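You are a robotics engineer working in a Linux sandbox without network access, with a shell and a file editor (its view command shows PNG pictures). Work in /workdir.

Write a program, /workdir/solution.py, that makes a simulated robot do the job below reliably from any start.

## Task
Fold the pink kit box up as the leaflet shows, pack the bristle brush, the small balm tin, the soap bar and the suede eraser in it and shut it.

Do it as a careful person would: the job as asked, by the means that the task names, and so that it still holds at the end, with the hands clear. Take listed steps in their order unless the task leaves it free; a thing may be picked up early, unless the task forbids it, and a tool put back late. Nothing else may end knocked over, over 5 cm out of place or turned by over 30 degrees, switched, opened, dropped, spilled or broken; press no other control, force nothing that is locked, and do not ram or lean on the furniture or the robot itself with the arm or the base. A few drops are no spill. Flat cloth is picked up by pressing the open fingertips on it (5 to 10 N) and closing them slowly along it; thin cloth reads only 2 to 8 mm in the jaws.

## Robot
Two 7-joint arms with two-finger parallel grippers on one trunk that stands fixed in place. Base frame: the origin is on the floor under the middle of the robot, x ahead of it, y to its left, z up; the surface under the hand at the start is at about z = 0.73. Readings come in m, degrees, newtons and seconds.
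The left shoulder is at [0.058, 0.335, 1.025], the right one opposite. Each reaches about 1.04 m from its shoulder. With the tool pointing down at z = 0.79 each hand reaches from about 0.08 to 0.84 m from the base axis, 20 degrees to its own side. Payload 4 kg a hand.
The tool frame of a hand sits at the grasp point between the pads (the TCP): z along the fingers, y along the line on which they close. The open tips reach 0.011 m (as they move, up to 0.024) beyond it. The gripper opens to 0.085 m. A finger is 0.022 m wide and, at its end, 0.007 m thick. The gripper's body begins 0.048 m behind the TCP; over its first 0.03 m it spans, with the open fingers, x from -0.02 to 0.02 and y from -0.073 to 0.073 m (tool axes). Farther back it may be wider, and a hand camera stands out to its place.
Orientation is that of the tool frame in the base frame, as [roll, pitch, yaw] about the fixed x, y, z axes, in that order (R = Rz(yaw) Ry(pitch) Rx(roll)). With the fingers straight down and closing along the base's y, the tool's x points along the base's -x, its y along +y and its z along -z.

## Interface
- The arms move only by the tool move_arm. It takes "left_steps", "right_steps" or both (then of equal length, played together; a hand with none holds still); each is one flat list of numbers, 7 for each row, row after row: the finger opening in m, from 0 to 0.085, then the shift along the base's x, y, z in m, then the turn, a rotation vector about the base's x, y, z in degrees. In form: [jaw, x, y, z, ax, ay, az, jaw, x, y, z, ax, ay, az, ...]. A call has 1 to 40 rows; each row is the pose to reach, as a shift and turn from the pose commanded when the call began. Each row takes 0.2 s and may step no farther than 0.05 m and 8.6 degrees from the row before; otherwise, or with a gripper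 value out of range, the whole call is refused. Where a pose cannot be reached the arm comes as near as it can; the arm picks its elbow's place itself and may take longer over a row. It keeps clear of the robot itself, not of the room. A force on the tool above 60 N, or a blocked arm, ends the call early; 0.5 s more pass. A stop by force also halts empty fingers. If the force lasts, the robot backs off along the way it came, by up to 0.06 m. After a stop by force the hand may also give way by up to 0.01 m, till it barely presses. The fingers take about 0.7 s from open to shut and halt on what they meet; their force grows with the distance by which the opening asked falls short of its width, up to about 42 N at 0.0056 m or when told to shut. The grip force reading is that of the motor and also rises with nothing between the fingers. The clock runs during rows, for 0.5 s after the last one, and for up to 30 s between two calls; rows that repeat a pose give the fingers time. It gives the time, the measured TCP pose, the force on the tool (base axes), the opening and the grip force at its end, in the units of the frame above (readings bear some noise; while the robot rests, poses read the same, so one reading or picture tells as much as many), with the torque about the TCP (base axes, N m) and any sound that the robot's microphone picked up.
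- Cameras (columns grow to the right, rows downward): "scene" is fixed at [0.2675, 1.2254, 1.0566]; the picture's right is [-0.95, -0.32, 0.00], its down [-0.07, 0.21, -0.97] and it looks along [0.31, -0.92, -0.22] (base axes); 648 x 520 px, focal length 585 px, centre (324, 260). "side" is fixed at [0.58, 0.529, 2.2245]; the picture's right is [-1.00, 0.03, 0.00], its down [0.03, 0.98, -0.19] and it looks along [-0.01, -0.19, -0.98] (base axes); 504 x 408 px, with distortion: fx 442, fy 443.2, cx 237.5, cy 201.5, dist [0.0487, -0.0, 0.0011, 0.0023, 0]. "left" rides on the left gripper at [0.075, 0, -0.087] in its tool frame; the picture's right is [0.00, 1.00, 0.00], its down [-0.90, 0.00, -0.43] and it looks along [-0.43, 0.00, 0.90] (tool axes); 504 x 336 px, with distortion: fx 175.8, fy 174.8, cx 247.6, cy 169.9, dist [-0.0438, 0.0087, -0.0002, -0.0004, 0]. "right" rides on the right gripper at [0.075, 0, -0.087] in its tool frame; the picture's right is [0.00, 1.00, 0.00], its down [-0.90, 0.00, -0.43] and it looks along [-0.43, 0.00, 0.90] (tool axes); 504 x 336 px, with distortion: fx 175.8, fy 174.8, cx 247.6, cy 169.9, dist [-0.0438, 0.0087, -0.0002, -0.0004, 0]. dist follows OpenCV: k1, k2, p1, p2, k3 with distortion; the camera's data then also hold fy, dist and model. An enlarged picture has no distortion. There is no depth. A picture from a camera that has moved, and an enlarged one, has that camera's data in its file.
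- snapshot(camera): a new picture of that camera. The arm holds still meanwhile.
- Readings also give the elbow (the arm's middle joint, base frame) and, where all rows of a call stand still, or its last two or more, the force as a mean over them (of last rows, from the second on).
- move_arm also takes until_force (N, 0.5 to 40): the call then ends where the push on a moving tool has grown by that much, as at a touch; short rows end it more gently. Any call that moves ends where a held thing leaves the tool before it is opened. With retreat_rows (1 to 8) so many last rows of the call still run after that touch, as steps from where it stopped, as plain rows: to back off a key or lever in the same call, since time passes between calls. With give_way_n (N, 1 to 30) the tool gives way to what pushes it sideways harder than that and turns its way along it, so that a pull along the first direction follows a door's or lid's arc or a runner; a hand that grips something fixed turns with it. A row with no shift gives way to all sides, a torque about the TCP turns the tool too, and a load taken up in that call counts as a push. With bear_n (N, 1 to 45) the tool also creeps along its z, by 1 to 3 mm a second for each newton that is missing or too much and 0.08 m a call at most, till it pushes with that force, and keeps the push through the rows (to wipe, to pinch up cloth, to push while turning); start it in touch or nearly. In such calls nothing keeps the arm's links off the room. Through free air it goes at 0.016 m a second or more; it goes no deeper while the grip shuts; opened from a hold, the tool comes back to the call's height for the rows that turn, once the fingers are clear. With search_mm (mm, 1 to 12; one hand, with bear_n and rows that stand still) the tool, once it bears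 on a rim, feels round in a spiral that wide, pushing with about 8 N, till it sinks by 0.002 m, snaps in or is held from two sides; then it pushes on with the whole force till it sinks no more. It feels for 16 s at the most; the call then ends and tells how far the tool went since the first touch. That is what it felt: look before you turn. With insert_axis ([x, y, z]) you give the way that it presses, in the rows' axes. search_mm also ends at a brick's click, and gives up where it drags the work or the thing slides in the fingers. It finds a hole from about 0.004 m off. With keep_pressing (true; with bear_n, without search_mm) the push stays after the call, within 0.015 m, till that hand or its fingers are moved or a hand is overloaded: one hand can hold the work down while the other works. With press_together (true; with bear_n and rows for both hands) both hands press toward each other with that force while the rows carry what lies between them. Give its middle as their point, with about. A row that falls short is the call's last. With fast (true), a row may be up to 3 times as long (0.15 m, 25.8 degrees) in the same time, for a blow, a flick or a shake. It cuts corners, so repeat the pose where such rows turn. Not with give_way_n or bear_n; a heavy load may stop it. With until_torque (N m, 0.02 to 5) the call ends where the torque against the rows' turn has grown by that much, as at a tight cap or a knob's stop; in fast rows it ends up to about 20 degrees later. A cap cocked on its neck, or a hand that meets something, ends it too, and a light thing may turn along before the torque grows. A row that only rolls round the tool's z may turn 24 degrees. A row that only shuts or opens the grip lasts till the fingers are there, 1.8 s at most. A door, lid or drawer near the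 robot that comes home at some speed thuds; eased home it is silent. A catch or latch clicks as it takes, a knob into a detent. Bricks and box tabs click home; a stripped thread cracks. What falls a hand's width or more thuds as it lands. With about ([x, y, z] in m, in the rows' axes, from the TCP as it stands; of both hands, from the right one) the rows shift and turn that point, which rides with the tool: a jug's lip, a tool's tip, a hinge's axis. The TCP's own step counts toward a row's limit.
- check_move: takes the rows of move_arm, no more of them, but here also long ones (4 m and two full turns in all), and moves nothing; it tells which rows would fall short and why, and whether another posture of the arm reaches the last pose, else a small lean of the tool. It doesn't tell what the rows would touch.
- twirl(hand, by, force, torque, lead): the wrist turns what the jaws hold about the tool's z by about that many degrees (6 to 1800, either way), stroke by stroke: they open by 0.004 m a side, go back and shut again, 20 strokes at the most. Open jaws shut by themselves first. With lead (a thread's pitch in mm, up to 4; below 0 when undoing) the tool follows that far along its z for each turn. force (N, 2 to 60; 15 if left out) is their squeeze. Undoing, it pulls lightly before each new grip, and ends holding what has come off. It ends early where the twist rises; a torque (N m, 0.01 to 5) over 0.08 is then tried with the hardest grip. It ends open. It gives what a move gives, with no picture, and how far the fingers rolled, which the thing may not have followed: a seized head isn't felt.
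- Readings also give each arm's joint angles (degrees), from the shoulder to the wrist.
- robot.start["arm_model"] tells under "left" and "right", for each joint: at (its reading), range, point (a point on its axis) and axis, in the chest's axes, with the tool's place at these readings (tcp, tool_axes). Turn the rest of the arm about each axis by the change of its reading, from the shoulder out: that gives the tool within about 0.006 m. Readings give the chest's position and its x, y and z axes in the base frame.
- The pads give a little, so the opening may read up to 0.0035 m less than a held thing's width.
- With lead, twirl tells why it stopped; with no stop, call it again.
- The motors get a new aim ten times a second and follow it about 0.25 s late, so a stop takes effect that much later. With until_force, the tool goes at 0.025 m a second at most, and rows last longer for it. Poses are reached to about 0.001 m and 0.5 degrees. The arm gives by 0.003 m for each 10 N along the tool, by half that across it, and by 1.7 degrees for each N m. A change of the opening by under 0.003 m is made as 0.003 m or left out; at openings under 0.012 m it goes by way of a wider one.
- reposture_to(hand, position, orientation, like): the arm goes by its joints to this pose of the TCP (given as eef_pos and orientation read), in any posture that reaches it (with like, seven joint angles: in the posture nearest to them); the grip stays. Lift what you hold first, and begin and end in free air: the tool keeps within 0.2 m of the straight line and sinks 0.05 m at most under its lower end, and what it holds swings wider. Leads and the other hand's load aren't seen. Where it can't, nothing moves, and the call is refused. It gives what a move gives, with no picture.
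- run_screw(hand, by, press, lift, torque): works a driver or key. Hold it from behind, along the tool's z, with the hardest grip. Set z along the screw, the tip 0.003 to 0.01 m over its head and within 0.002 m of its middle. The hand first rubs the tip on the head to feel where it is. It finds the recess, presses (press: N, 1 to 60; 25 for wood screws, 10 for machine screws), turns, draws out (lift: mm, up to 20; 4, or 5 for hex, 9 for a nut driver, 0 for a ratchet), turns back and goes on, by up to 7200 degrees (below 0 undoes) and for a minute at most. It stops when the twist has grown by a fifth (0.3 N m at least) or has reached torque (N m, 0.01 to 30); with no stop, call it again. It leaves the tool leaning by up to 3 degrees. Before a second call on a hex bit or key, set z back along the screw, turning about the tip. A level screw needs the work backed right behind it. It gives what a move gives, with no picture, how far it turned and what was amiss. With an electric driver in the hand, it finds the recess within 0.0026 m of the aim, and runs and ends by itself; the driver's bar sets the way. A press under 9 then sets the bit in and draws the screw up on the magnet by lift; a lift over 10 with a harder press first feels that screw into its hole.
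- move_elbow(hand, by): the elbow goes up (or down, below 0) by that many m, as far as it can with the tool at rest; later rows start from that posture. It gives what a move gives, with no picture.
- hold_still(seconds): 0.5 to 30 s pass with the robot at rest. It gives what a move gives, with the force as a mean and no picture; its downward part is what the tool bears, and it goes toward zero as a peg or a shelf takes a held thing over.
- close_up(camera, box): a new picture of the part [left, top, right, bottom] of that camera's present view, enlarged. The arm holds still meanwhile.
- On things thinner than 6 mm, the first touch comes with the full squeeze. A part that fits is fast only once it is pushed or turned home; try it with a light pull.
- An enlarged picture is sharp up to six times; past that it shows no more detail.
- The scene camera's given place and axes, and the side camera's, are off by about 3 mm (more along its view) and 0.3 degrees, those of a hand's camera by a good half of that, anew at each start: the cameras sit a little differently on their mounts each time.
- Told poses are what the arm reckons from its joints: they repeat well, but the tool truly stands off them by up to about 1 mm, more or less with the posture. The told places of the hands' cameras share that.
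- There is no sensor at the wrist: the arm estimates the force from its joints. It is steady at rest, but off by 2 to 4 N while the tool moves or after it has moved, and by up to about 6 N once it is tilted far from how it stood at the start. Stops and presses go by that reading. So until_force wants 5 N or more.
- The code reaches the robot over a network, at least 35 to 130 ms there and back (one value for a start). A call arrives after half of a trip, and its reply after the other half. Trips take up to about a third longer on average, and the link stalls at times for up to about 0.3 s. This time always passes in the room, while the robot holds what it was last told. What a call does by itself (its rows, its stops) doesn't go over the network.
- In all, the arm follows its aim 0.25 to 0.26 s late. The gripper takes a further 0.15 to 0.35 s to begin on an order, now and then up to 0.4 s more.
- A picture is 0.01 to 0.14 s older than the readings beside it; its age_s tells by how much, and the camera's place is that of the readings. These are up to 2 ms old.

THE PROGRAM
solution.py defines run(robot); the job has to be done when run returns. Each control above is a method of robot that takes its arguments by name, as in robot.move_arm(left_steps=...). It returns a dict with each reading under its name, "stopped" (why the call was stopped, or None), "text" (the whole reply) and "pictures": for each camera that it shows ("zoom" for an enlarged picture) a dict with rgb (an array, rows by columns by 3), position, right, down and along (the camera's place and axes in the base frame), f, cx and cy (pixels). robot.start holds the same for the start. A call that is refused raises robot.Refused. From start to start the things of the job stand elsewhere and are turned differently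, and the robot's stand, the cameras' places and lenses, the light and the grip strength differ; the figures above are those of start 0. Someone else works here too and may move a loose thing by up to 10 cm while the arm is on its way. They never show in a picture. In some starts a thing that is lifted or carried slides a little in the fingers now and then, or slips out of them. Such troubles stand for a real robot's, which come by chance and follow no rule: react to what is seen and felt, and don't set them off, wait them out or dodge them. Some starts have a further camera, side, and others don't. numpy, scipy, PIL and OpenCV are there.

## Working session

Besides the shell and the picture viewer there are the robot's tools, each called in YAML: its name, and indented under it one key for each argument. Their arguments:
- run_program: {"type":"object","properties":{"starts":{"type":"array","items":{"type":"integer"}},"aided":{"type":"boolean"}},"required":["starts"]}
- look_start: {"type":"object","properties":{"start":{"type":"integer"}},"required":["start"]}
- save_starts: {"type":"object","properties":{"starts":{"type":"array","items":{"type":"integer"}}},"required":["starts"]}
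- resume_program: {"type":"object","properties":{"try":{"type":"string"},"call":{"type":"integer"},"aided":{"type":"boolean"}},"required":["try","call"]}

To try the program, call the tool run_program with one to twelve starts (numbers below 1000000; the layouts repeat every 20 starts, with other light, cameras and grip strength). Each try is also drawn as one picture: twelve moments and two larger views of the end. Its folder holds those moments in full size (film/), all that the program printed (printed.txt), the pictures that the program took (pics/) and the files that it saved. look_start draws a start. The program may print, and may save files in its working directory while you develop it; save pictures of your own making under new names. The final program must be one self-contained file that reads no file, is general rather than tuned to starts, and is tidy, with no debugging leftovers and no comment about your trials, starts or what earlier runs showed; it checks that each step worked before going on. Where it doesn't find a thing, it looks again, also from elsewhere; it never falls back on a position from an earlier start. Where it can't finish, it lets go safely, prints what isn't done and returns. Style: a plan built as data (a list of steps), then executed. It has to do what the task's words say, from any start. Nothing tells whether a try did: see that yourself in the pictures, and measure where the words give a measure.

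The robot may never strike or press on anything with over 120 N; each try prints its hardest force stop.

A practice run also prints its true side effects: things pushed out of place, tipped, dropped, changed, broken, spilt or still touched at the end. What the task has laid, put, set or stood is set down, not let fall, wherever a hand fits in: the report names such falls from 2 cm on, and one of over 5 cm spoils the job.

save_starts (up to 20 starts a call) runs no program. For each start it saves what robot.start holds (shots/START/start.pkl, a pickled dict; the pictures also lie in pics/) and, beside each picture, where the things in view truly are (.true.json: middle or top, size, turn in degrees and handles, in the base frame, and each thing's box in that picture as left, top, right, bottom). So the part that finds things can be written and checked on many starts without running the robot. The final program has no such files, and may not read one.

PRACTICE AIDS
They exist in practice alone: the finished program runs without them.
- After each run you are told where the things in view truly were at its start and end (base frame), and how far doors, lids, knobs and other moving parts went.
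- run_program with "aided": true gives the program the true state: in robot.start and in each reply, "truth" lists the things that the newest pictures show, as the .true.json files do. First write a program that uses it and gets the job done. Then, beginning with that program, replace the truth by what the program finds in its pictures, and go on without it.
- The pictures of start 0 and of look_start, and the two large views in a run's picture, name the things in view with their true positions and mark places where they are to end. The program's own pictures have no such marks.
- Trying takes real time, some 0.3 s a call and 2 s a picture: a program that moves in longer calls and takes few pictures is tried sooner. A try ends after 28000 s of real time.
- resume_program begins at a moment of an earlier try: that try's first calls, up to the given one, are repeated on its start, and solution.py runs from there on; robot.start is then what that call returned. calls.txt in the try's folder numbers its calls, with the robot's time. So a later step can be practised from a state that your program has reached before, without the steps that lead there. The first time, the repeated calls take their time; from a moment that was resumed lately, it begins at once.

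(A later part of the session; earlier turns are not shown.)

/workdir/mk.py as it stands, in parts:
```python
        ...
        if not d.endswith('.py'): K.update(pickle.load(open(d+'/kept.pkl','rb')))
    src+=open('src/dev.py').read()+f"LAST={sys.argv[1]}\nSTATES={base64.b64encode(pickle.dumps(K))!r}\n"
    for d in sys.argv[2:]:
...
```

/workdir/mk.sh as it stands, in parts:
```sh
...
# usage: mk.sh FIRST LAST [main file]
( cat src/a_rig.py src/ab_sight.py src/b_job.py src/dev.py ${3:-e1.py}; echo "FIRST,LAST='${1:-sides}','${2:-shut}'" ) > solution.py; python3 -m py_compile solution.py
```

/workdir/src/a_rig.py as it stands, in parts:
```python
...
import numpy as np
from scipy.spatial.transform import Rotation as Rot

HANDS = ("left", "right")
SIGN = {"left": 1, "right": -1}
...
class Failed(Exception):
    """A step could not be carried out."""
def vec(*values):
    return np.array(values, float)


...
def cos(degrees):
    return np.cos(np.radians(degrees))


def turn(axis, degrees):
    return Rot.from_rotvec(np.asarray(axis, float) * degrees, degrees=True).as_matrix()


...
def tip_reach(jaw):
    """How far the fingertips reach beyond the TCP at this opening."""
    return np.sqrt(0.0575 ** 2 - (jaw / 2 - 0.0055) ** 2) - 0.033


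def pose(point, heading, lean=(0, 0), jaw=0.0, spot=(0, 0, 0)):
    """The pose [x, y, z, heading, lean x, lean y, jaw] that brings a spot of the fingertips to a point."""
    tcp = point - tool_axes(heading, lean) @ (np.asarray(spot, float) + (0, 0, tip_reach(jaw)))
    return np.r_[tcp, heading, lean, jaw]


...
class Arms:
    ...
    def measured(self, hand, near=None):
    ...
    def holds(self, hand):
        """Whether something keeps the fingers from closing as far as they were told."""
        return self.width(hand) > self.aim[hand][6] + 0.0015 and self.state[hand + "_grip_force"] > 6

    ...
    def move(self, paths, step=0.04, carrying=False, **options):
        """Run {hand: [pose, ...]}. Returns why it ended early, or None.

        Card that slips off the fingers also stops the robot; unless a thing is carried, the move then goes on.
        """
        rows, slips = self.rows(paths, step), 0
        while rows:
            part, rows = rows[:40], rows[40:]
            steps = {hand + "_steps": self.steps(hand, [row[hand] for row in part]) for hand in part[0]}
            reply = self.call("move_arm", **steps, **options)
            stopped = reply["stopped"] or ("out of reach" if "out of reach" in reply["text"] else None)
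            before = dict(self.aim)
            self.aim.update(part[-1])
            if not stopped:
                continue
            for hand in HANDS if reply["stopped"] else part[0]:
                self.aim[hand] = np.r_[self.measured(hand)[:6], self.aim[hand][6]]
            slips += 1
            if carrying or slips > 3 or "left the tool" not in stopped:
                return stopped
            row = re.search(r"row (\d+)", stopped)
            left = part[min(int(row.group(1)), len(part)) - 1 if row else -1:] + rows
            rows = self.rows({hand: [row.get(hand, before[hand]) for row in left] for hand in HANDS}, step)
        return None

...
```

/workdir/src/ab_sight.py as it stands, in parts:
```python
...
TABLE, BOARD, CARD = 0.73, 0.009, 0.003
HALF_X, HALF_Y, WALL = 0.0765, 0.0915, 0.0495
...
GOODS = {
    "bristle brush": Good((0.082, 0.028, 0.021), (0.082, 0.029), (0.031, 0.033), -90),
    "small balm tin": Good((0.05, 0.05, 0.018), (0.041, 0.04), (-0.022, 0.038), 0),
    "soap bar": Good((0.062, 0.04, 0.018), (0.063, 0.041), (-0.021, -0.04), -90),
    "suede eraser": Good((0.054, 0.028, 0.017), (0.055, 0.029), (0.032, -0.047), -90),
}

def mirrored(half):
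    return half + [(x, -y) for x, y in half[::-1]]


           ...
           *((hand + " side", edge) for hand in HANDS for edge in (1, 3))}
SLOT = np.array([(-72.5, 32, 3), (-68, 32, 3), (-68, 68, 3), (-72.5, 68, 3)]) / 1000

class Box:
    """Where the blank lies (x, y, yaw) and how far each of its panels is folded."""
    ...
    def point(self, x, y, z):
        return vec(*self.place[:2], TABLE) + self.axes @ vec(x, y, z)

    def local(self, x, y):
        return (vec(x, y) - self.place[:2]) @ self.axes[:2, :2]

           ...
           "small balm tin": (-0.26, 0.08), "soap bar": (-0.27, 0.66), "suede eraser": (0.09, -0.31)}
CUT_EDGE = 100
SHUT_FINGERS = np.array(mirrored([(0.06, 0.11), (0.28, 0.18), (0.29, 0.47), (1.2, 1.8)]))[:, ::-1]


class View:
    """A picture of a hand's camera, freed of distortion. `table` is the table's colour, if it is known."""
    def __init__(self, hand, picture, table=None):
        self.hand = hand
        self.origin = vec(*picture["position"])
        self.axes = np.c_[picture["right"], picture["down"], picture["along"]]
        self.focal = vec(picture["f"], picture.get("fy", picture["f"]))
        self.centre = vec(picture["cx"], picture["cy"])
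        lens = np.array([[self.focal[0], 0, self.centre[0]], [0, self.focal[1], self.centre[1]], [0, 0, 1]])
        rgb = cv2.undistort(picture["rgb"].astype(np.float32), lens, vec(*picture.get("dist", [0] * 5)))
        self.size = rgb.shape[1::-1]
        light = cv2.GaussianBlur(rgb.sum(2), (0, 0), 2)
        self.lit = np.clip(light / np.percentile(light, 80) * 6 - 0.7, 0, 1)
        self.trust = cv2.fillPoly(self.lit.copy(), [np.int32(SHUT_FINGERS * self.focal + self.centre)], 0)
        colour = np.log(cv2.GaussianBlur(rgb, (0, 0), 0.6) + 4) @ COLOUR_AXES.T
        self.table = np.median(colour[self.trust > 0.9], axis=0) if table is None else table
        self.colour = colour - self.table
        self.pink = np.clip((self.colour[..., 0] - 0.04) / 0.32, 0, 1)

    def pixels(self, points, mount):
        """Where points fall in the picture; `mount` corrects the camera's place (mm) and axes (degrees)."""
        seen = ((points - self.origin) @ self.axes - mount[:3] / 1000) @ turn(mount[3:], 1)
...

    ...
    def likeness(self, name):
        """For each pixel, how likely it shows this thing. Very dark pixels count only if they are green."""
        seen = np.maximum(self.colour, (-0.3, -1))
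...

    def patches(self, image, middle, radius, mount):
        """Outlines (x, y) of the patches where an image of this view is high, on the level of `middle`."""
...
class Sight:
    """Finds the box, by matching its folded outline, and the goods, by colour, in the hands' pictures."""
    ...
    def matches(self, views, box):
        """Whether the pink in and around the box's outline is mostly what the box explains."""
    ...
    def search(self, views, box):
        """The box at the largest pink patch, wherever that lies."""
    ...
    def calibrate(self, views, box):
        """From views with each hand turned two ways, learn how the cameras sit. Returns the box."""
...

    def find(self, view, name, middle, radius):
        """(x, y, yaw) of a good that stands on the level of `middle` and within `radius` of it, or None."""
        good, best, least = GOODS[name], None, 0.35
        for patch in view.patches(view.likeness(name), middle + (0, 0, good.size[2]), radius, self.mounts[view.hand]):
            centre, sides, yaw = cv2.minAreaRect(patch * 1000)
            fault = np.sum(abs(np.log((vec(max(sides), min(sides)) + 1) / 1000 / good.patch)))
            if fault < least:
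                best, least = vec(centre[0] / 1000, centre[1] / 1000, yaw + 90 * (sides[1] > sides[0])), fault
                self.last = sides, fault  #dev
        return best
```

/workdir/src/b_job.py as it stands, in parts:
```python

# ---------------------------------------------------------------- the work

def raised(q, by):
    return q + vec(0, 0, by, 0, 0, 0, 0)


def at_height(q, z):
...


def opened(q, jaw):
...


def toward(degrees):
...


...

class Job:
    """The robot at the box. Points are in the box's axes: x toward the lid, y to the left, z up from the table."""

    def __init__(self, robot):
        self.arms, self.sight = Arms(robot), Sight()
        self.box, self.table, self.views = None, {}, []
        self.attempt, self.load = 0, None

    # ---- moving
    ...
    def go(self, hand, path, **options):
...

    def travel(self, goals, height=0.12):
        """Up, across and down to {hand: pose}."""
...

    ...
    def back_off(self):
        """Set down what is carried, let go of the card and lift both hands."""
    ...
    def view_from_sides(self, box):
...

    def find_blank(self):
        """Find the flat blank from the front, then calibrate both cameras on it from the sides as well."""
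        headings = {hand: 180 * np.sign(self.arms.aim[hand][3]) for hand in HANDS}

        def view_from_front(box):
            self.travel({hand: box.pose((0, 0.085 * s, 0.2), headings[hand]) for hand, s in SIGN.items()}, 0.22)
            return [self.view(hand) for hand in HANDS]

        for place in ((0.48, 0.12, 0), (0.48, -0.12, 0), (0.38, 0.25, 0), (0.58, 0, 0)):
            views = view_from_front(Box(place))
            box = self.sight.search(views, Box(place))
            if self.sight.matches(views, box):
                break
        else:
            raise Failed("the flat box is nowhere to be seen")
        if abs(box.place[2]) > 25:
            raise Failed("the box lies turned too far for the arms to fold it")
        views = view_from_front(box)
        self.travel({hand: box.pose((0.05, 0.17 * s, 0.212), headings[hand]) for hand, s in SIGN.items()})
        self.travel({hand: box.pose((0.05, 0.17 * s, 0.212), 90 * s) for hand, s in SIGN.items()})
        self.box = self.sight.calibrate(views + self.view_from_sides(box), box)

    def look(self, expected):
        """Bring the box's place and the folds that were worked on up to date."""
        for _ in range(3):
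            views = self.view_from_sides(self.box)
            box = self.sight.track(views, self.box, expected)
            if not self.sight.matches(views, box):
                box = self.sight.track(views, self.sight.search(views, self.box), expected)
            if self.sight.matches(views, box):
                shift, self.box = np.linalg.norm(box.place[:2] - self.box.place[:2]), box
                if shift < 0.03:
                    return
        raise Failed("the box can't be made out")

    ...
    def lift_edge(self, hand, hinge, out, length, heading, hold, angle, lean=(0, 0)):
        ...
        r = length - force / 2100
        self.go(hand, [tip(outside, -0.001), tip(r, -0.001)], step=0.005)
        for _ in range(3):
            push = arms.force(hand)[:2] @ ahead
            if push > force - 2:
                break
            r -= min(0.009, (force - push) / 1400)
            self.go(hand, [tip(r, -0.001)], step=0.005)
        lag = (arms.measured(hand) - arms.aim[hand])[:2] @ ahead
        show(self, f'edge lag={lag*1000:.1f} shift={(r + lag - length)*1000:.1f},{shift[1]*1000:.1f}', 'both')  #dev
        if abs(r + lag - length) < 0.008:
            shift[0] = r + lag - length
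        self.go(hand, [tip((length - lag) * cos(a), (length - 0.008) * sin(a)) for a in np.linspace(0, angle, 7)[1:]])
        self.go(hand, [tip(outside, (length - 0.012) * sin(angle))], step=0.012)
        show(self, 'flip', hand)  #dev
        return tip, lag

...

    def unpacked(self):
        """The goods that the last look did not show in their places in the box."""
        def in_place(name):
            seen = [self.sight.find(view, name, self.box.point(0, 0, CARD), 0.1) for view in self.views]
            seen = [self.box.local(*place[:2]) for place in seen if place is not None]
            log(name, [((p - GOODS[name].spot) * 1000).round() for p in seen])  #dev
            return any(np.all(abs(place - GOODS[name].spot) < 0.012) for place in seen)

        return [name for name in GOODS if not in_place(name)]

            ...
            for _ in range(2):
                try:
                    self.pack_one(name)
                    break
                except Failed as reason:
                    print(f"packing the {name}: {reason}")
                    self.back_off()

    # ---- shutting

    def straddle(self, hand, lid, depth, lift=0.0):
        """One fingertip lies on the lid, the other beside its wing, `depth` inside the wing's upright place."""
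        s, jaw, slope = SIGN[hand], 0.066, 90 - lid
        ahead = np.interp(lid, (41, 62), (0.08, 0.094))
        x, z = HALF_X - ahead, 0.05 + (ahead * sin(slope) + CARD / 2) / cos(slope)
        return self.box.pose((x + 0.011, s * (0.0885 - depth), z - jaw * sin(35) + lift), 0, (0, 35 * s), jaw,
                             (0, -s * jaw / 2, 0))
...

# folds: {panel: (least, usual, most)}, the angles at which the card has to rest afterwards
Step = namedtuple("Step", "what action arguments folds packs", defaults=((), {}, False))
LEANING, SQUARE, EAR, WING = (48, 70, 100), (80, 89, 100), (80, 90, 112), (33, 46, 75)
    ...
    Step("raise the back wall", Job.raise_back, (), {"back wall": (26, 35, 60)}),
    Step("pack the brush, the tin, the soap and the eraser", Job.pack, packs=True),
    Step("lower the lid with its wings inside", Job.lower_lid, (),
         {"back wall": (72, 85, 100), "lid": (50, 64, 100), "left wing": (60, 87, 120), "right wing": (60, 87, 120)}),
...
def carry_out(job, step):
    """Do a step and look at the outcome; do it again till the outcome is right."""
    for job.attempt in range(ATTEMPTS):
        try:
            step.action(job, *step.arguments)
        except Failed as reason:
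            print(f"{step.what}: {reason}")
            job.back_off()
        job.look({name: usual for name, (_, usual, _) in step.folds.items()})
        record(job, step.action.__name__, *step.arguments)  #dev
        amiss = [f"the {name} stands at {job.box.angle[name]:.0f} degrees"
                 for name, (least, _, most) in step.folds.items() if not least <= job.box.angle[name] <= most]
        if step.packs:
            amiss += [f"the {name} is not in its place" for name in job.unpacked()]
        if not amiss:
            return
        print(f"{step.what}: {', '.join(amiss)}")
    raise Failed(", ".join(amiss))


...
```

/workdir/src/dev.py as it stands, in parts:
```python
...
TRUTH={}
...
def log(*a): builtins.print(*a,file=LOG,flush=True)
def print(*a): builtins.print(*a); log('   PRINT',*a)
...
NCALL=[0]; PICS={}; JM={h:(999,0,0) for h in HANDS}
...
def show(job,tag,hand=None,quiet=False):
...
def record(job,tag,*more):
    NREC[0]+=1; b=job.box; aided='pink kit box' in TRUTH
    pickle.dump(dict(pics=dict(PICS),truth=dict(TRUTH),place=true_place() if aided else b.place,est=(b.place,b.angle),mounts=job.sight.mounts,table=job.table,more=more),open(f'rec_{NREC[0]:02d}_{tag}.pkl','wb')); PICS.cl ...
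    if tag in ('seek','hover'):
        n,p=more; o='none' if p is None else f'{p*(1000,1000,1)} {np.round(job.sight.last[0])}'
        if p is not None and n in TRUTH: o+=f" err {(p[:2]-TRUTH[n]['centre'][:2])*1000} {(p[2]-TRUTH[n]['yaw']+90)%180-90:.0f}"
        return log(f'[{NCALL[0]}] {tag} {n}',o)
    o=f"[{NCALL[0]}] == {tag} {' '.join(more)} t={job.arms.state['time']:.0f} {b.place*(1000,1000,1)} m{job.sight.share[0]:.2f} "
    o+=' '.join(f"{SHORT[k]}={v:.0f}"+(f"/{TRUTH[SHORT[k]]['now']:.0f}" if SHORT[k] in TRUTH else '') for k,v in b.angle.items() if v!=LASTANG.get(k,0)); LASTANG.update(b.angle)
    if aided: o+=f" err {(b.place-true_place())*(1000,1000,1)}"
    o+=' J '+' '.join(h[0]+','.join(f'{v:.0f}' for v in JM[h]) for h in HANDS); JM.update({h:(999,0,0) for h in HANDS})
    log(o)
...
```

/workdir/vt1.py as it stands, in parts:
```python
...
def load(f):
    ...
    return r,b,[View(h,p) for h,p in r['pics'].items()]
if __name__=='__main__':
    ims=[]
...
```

View /workdir/v/odd.png

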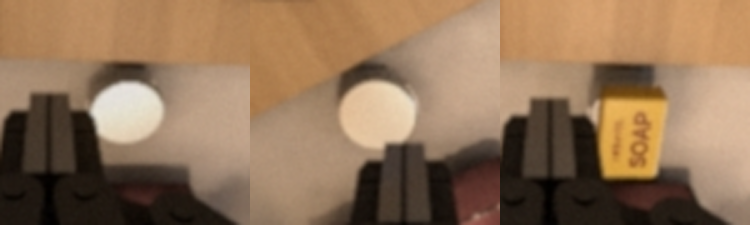

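```bash
cd /workdir && cp src/b_job.py v/b_job_074.py && cp src/ab_sight.py v/ab_sight_074.py && python3 - <<'E'
p='src/ab_sight.py'; s=open(p).read()
s=s.replace('''(0.041, 0.04), (-0.022, 0.038), 0),''','''(0.041, 0.04), (-0.024, 0.038), 0),''')
s=s.replace('''CUT_EDGE = 100
''','''CUT_EDGE = 100
# fault: how much a patch differs in size from the top of the good that lies flat
Seen = namedtuple("Seen", "fault place yaw length")
FLAT, UNSEEN = 0.35, Seen(1.5, None, 0, 0)
''')
s=s.replace('''        self.lit = np.clip(light / np.percentile(light, 80) * 6 - 0.7, 0, 1)
''','''        self.light = light / np.percentile(light, 80)
        self.lit = np.clip(self.light * 6 - 0.7, 0, 1)
''')
old=s[s.index('    def find(self, view, name, middle, radius):'):]
new='''    def outlines(self, view, name, middle, radius, image=None):
        """The patches of a good's colour, if it stands on the level of `middle` and within `radius` of it."""
        image = view.likeness(name) if image is None else image
        return view.patches(image, middle + (0, 0, GOODS[name].size[2]), radius, self.mounts[view.hand])

    def find(self, view, name, middle, radius):
        """The patch that is most like the good. The tin may also lie on its lid and show a bright disc of metal."""
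        def measure(patch, size):
            centre, sides, yaw = cv2.minAreaRect(patch * 1000)
            fault = np.sum(abs(np.log((vec(max(sides), min(sides)) + 1) / 1000 / size)))
            return Seen(fault, vec(*centre) / 1000, yaw + 90 * (sides[1] > sides[0]), max(sides) / 1000)

        good = GOODS[name]
        found = [UNSEEN] + [measure(patch, good.patch) for patch in self.outlines(view, name, middle, radius)]
        if is_round(name) and min(seen.fault for seen in found) > FLAT:
            grey = np.all(abs(view.colour - (-0.03, -0.1)) < (0.13, 0.25), axis=2)
            discs = [measure(patch, good.size[:2]) for level in np.geomspace(0.8, 1.6, 15)
                     for patch in self.outlines(view, name, middle, radius, np.float32(grey & (view.light > level)))
                     if abs(np.log(cv2.contourArea(patch) / (np.pi / 4 * good.size[0] ** 2))) < 0.2]
            found += [disc._replace(fault=FLAT + disc.fault) for disc in discs if disc.fault < 0.2][1:]
        return min(found, key=lambda seen: seen.fault)
'''
s=s.replace(old,new)
s=s.replace('''def mirrored(half):''','''def is_round(name):
    return GOODS[name].size[0] == GOODS[name].size[1]


def mirrored(half):''')
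s=s.replace('''SLOT = np''','''CORNERS = np.array(mirrored([(-0.069, 0.09), (0.072, 0.09)]))
WALLS = np.linspace(CORNERS, np.roll(CORNERS, 1, axis=0), 40).reshape(-1, 2)
SLOT = np''')
open(p,'w').write(s)

p='src/a_rig.py'; s=open(p).read()
s=s.replace("slips > 3","slips > 8")
s=s.replace("from scipy.spatial.transform","from scipy.spatial.distance import cdist\nfrom scipy.spatial.transform")
open(p,'w').write(s)

p='src/b_job.py'; s=open(p).read()
old=s[s.index('    def find_blank'):s.index('    def look(')]
new='''    def find_blank(self):
        """Find the flat blank, then calibrate both cameras on it, with each hand turned two ways."""
        for place in ((0.48, 0.15, 0), (0.48, -0.12, 0), (0.38, 0.25, 0), (0.58, 0, 0)):
            box = self.sight.search(self.view_from_sides(Box(place)), Box(place))
            if self.sight.matches(self.views, box):
                break
        else:
            raise Failed("the flat box is nowhere to be seen")
        if abs(box.place[2]) > 25:
            raise Failed("the box lies turned too far for the arms to fold it")
        self.travel({hand: box.pose((0.03, 0.085 * s, 0.2), 0) for hand, s in SIGN.items()})
        views = [self.view(hand) for hand in HANDS]
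        self.box = self.sight.calibrate(views + self.view_from_sides(box), box)

'''
s=s.replace(old,new)
s=s.replace('''        lag = (arms.measured(hand) - arms.aim[hand])[:2] @ ahead
''','''        if push < force / 3:
            raise Failed("the finger slid over the card's edge")
        lag = (arms.measured(hand) - arms.aim[hand])[:2] @ ahead
''')
old=s[s.index('    def unpacked(self)'):s.index('    # ---- shutting')]
new='''    def unpacked(self, names):
        """Those of these goods that the last look did not show lying in their places in the box."""
        def in_place(name):
            found = [self.sight.find(view, name, self.box.point(0, 0, CARD), 0.1) for view in self.views]
            log(name, [(round(f.fault, 2), round(f.length * 1000), ((self.box.local(*f.place) - GOODS[name].spot) * 1000).round()) for f in found if f is not UNSEEN])  #dev
            return any(lies(name, seen) and np.all(abs(self.box.local(*seen.place) - GOODS[name].spot) < 0.012)
                       for seen in found)

        return [name for name in names if not in_place(name)]

    def packer(self, y):
        """The hand that packs a good which lies at this y, and a travel goal that keeps the other hand away."""
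        hand = "left" if max(self.box.place[1], y) > 0.23 else "right"
        if hand == "left":
            return hand, {"right": self.box.pose((0.05, -0.6, 0.25), -90)}
        return hand, {"left": self.box.pose((0.05, 0.25, 0.25), 90)}

    def floor(self, place):
        """The highest point that a good at this place may stand on."""
        return vec(*place, TABLE + (CARD if np.all(abs(self.box.local(*place)) < (HALF_X, HALF_Y)) else BOARD))

    def seek(self, name):
        """Look for a good beside the box and in it, from one place after another."""
        best = UNSEEN
        for x, y, heading in ((0.03, -0.25, -90), (-0.02, -0.04, -90), (0.03, -0.35, -90), (0.02, -0.29, -30),
                              (-0.06, -0.2, -120), (0, -0.1, -20), (0, 0.12, -90), (0, 0.28, -90)):
            q = self.box.pose((x, y, 0.15), heading)
            hand, away = self.packer(q[1])
            self.travel({hand: q, **away}, 0.16)
            seen = self.sight.find(self.view(hand, self.table[hand]), name, vec(*q[:2], TABLE + BOARD), 0.22)
            record(self, 'seek', name, seen)  #dev
            best = min(best, seen, key=lambda seen: seen.fault)
            if best.fault < FLAT:
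                break
        if best is UNSEEN:
            raise Failed(f"the {name} is nowhere to be seen")
        return best

    def follow(self, name, seen):
        """Hover over a good till it is seen to stay under the hand. Also returns the other goods' outlines."""
        hand, away = self.packer(seen.place[1])
        for _ in range(4):
            heading, floor = 0 if is_round(name) else along(seen.yaw), self.floor(seen.place)
            for back, height in ((0, 0.1), (0.075, 0.1)):  # a highlight may hide its colour from one place
                spot = floor + (*(-back * toward(heading)), height)
                self.travel({hand: pose(spot, heading, jaw=0.085), **away}, 0.1)
                view = self.view(hand, self.table[hand])
                seen = self.sight.find(view, name, floor, 0.14)
                record(self, 'hover', name, seen)  #dev
                if seen.fault < FLAT:
                    break
            if seen is UNSEEN:
                break
            if np.linalg.norm(seen.place - floor[:2]) < 0.008:
                others = [patch for other in GOODS if other != name
                          for patch in self.sight.outlines(view, other, floor, 0.16)]
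                return hand, seen, np.concatenate([np.empty((0, 2)), *others])
        raise Failed(f"the {name} is no longer where it was seen")

    def approach(self, name, seen, others):
        """The heading and the opening with which the fingers best pass the box's walls and the other goods."""
        width = GOODS[name].size[1]
        walls = np.array([self.box.point(x, y, 0)[:2] for x, y in WALLS])

        def room(heading):
            jaw = width + (0.024, 0.012, 0.008)[self.attempt % 3]
            for points, half_width, thickness in ((others, 0.013, 0.009), (walls, 0.021, 0.02)):
                ahead, aside = abs((points - seen.place) @ turn((0, 0, 1), heading)[:2, :2]).T
                jaw = np.min(2 * (aside[ahead < half_width] - thickness), initial=jaw)
            return jaw

        if is_round(name):
            headings = [self.box.place[2] - a for a in (0, 30, -30, 60, 90, 120)]
        else:
            headings = [along(seen.yaw + a) for a in ((0, 90) if seen.length < 1.5 * width else (0,))]
        heading = max(headings, key=room)
        log('   approach', name, [(round(h), round(room(h) * 1000)) for h in headings])  #dev
        return heading, max(room(heading), width + 0.008)

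    def grip(self, hand, name, seen, heading, jaw):
        """Feel down to what the good stands on and close the fingers on it, whichever way up it lies."""
        arms, floor = self.arms, self.floor(seen.place)
        self.go(hand, [pose(floor + (0, 0, z), heading, jaw=jaw) for z in (0.1, 0.065 if seen.fault < FLAT else 0.1)])
        self.go(hand, [pose(vec(*seen.place, TABLE - 0.003), heading, jaw=jaw)], step=0.005, until_force=6)
        height = arms.measured(hand)[2] - TABLE - tip_reach(jaw)
        show(self, f'touch {height*1000:.1f}', hand)  #dev
        if height > (BOARD + 0.005 if lies(name, seen) else 0.035):
            raise Failed(f"a finger met something at the {name}")
        for width in GOODS[name].size[1:]:
            q = pose(vec(*seen.place, TABLE + height + 0.003), heading, jaw=width)
            self.go(hand, [q] + [opened(q, width - SQUEEZE)] * 3)
            show(self, f'grip {name} w={arms.width(hand)*1000:.1f} g={arms.state[hand+"_grip_force"]}', hand)  #dev
            if arms.holds(hand):
                break
        if not arms.holds(hand) or abs(arms.width(hand) - width) > 0.005:
            raise Failed(f"the {name} is not in the fingers")
        self.load = hand

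    def carry(self, hand, spot, heading, others, height):
        """Take what the hand holds to a spot and set it down. Where the way is free, it stays low up to the wall."""
        box, q = self.box, self.arms.aim[hand]
        width, start = q[6] + SQUEEZE, box.local(*q[:2])
        over = lambda x, y, z: opened(box.pose((x, y, z), heading, jaw=width), q[6])
        path, lane = [at_height(q, height + tip_reach(width))], -0.16 - 0.02 * abs(cos(heading))
        if start[1] < lane:
            corners = [start, (start[0], lane), (spot[0], lane)]
            track = [box.point(x, y, 0)[:2] for x, y in np.linspace(corners[:2], corners[1:], 20).reshape(-1, 2)]
            low = 0.019 if cdist(track, others).min(initial=1) > 0.046 else 0.046
            log('   carry', low, round(cdist(track, others).min(initial=1) * 1000))  #dev
            path = [at_height(q, low + tip_reach(width)), over(*corners[1], low), over(*corners[2], low),
                    over(*corners[2], height)]
        self.go(hand, path + [over(*spot, height)], step=0.045)
        self.go(hand, [over(*spot, 0.002)], step=0.005, until_force=6)
        show(self, 'down', hand)  #dev
        self.load, q = None, opened(self.arms.aim[hand], width + 0.009)
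        self.go(hand, [q, q, q, at_height(q, 0.12)])

    def pack_one(self, name):
        hand, seen, others = self.follow(name, self.seek(name))
        self.grip(hand, name, seen, *self.approach(name, seen, others))
        if lies(name, seen):
            return self.carry(hand, GOODS[name].spot, GOODS[name].heading, others, 0.07)
        self.carry(hand, (0.02, -0.16), 0, others, 0.085)
        self.travel({hand: self.box.pose((0.07, -0.16, 0.042), 0)}, 0.1)
        self.go(hand, [self.box.pose((0.01, -0.16, 0.042), 0)], step=0.012)
        raise Failed("it stood on end, too tall for the box, and has been laid down")

    def pack(self, *names):
        """Pack those of these goods that are not in place. One that slips is taken up again, wherever it fell."""
        for name in self.unpacked(names):
            try:
                self.pack_one(name)
            except Failed as reason:
                print(f"pack the {name}: {reason}")
                self.back_off()
                self.look({})
                self.pack_one(name)

'''
s=s.replace(old,new)
s=s.replace('''class Job:''','''def along(yaw):
    """The heading along a line that suits the wrists."""
    return (yaw + 135) % 180 - 135


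def lies(name, seen):
    """Whether a good is seen flat or on its side, not on end."""
    return seen.fault < FLAT or seen.length > 0.85 * GOODS[name].size[0]


class Job:''')
s=s.replace('''# ---------------------------------------------------------------- the work
''','''# ---------------------------------------------------------------- the work

SQUEEZE = 0.005

''')
s=s.replace('''"what action arguments folds packs", defaults=((), {}, False))''','''"what action arguments folds goods", defaults=((), {}, ()))''')
s=s.replace('''# folds: {panel: (least, usual, most)}, the angles at which the card has to rest afterwards''','''# Afterwards the card has to rest at `folds`, {panel: (least, usual, most angle)}, and `goods` have to lie in the box.''')
s=s.replace('''    Step("pack the brush, the tin, the soap and the eraser", Job.pack, packs=True),
''','''    *[Step(f"pack the {name}", Job.pack, [*GOODS][:count], {}, [*GOODS][:count]) for count, name in enumerate(GOODS, 1)],
''')
s=s.replace('''        if step.packs:
            amiss += [f"the {name} is not in its place" for name in job.unpacked()]
''','''        amiss += [f"the {name} is not in its place" for name in job.unpacked(step.goods)]
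''')
s=s.replace("record(job, step.action.__name__, *step.arguments)  #dev","record(job, step.action.__name__, *step.arguments[-1:])  #dev")
open(p,'w').write(s)

p='src/dev.py'; s=open(p).read()
old=s[s.index("        n,p=more;"):s.index("        return log(f'[{NCALL[0]}] {tag} {n}',o)")]
new='''        n,p=more; o='none' if p is UNSEEN else f'{p.place*1000} yaw {p.yaw:.0f} len {p.length*1000:.0f} f{p.fault:.2f}'
        if p is not UNSEEN and n in TRUTH: o+=f" err {(p.place-TRUTH[n]['centre'][:2])*1000} {(p.yaw-TRUTH[n]['yaw']+90)%180-90:.0f}"
'''
s=s.replace(old,new).replace("more=more)","more=[tuple(m) if isinstance(m,Seen) else m for m in more])")
open(p,'w').write(s)
E
cat > vt10.py <<'E'
# loose finder on recorded seek/hover views
import pickle,glob,sys,numpy as np,cv2,collections
from multiprocessing import Pool
exec(open('src/a_rig.py').read()); exec(open('src/ab_sight.py').read())
np.set_printoptions(precision=0,suppress=True)
def one(f):
    r=pickle.load(open(f,'rb')); name=r['more'][0]
    h,p=list(r['pics'].items())[-1]; v=View(h,p,r['table'][h]); S=Sight(); S.mounts=r['mounts']
    tool=v.origin+v.axes[:,2]*0.0-0.075*(-v.axes[:,1]*0.9-v.axes[:,2]*0.43)
    out=[]
    for n in GOODS:
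        if n not in r['truth']: continue
        s=S.find(v,n,vec(*tool[:2],TABLE+BOARD),0.22); t=r['truth'][n]
        e=None if s is UNSEEN else np.linalg.norm(s.place-t['centre'][:2])*1000
        out.append((f.split('/')[1],f.split('_')[-2],n,n==name,round(s.fault,2),round(s.length*1000),e,t.get('tilt',0)))
    return out
if __name__=='__main__':
    fs=[f for pat in sys.argv[1:] for f in glob.glob(f'runs/{pat}/rec_*_seek.pkl')]
    R=[x for o in Pool(8).map(one,fs) for x in o]; pickle.dump(R,open('v/vt10.pkl','wb'))
    C=collections.defaultdict(list)
    for run,k,n,own,fault,l,e,tilt in R:
        kind='unseen' if e is None else ('strict' if fault<FLAT else 'loose')+(' near' if e<45 else ' FAR')
        C[n,'odd' if tilt>30 else 'flat',kind].append(fault)
    for k in sorted(C): print(k,len(C[k]),np.round(np.percentile(C[k],[0,50,100])*100))
E
python3 vt10.py '074_start126' '074_start129' '074_start134' '074_start131' '070_*'
```

```text
('bristle brush', 'flat', 'loose FAR') 13 [ 46.  93. 130.]
('bristle brush', 'flat', 'loose near') 14 [ 37. 106. 140.]
('bristle brush', 'flat', 'strict near') 28 [ 0.  4. 32.]
('bristle brush', 'flat', 'unseen') 150 [150. 150. 150.]
('bristle brush', 'odd', 'loose FAR') 11 [ 39.  58. 127.]
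('bristle brush', 'odd', 'loose near') 57 [ 41. 111. 145.]
('bristle brush', 'odd', 'unseen') 57 [150. 150. 150.]
('small balm tin', 'flat', 'loose FAR') 13 [ 41. 100. 108.]
('small balm tin', 'flat', 'loose near') 28 [ 43.  70. 114.]
('small balm tin', 'flat', 'strict near') 55 [ 0.  5. 20.]
('small balm tin', 'flat', 'unseen') 129 [150. 150. 150.]
('small balm tin', 'odd', 'unseen') 105 [150. 150. 150.]
('soap bar', 'flat', 'loose FAR') 8 [ 37. 117. 144.]
('soap bar', 'flat', 'loose near') 46 [ 38. 100. 143.]
('soap bar', 'flat', 'strict FAR') 3 [22. 22. 30.]
('soap bar', 'flat', 'strict near') 123 [ 2. 16. 34.]
('soap bar', 'flat', 'unseen') 150 [150. 150. 150.]
('suede eraser', 'flat', 'loose FAR') 48 [ 41. 100. 147.]
('suede eraser', 'flat', 'loose near') 12 [ 38. 130. 136.]
('suede eraser', 'flat', 'strict FAR') 1 [9. 9. 9.]
('suede eraser', 'flat', 'strict near') 119 [ 3. 11. 33.]
('suede eraser', 'flat', 'unseen') 104 [150. 150. 150.]
('suede eraser', 'odd', 'loose near') 15 [ 38.  52. 148.]
('suede eraser', 'odd', 'unseen') 31 [150. 150. 150.]
```

```bash
cd /workdir && cat > vt11.py <<'E'
import pickle,glob,sys,numpy as np,cv2
exec(open('src/a_rig.py').read()); exec(open('src/ab_sight.py').read())
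R=pickle.load(open('v/vt10.pkl','rb')); T=[]; done=set()
for run,k,n,own,fault,l,e,tilt in sorted([x for x in R if x[6] is not None and x[6]>45],key=lambda x:x[4]):
    if (run,n) in done or len(T)>=15: continue
    done.add((run,n))
    r=pickle.load(open(f'runs/{run}/rec_{k}_seek.pkl','rb')); h,p=list(r['pics'].items())[-1]; v=View(h,p,r['table'][h]); S=Sight(); S.mounts=r['mounts']
    tool=v.origin-0.075*(-v.axes[:,1]*0.9-v.axes[:,2]*0.43)
    s=S.find(v,n,vec(*tool[:2],TABLE+BOARD),0.22); c=v.pixels(vec(*s.place,TABLE+.027),S.mounts[h])
    im=p['rgb'].copy(); cv2.circle(im,(int(c[0]),int(c[1])),14,(0,255,0),2); im=cv2.resize(im,(252,168),interpolation=cv2.INTER_AREA)
    cv2.putText(im,f'{run[-3:]} {n[-6:]} {fault}',(3,160),0,.5,(255,255,255),1); T.append(im)
while len(T)%5: T.append(T[0]*0)
cv2.imwrite('v/odd.png',np.vstack([np.hstack(T[i:i+5]) for i in range(0,len(T),5)])[...,::-1])
for k in (25,29):
    r=pickle.load(open(f'runs/074_start131/rec_{k}_seek.pkl','rb')); h,p=list(r['pics'].items())[-1]; v=View(h,p,r['table'][h]); S=Sight(); S.mounts=r['mounts']
    m=vec(*r['truth']['small balm tin']['centre'][:2],TABLE+BOARD)
    grey=np.all(abs(v.colour-(-0.03,-0.1))<(0.13,0.25),axis=2)
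    print([(round(level,2),np.round(cv2.minAreaRect(q*1000)[1]).tolist(),round(cv2.contourArea(q)*1e6)) for level in np.geomspace(.8,1.6,15) for q in S.outlines(v,'small balm tin',m,.05,np.float32(grey&(v.light>level)))][-9:])
E
python3 vt11.py
```

```text
[(np.float64(1.02), [44.0, 46.0], 1641), (np.float64(1.02), [18.0, 47.0], 551), (np.float64(1.08), [43.0, 44.0], 1494), (np.float64(1.13), [42.0, 42.0], 1398), (np.float64(1.19), [40.0, 40.0], 1291), (np.float64(1.25), [39.0, 37.0], 1132), (np.float64(1.31), [36.0, 35.0], 994), (np.float64(1.38), [33.0, 29.0], 758), (np.float64(1.45), [25.0, 14.0], 249)]
[(np.float64(0.93), [99.0, 69.0], 3671), (np.float64(0.98), [58.0, 72.0], 2369), (np.float64(1.02), [10.0, 39.0], 253), (np.float64(1.02), [41.0, 49.0], 1542), (np.float64(1.08), [40.0, 46.0], 1399), (np.float64(1.13), [38.0, 44.0], 1278), (np.float64(1.19), [36.0, 41.0], 1101), (np.float64(1.25), [35.0, 30.0], 797), (np.float64(1.31), [11.0, 20.0], 162)]
```

View /workdir/v/odd.png

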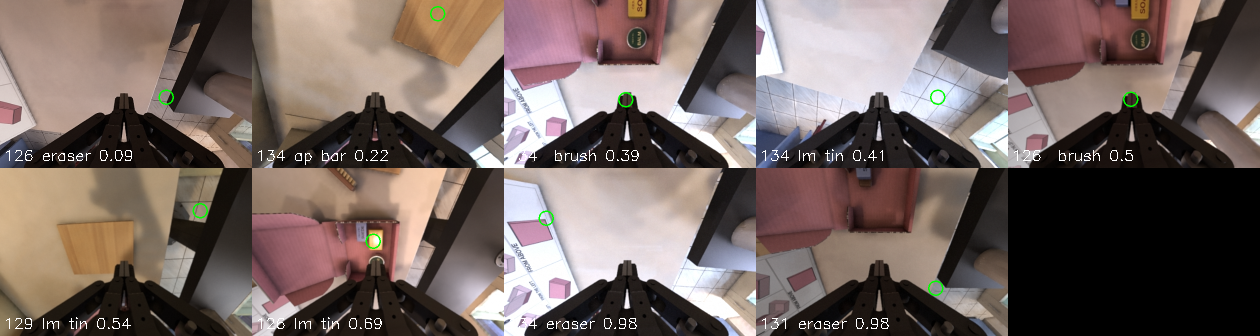

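```bash
cd /workdir && python3 - <<'E'
import pickle,numpy as np,cv2
exec(open('src/a_rig.py').read()); exec(open('src/ab_sight.py').read())
OPEN=np.array(mirrored([(0.02,0.75),(0.30,0.62),(0.33,0.25),(0.5,0.2),(0.75,0.42),(1.6,0.7),(1.8,1.8)]))[:, ::-1]
T=[]
for k in (0,7):
    p=pickle.load(open(f'shots/{k}/start.pkl','rb'))['pictures']['right']; v=View('right',p)
    lens=np.array([[v.focal[0],0,v.centre[0]],[0,v.focal[1],v.centre[1]],[0,0,1]]); im=cv2.undistort(p['rgb'],lens,np.array(p['dist']))
    pts=[(0.02,0.75),(0.30,0.62),(0.33,0.2),(0.5,0.16),(0.75,0.42),(1.6,0.7),(1.8,1.8)]
    P=np.array(pts+[(-x,y) for x,y in pts[::-1]])
    cv2.polylines(im,[np.int32(P*v.focal+v.centre)],True,(0,255,0),1); T.append(im)
cv2.imwrite('v/odd.png',np.hstack(T)[...,::-1])
E
```

```text
(no output)
```

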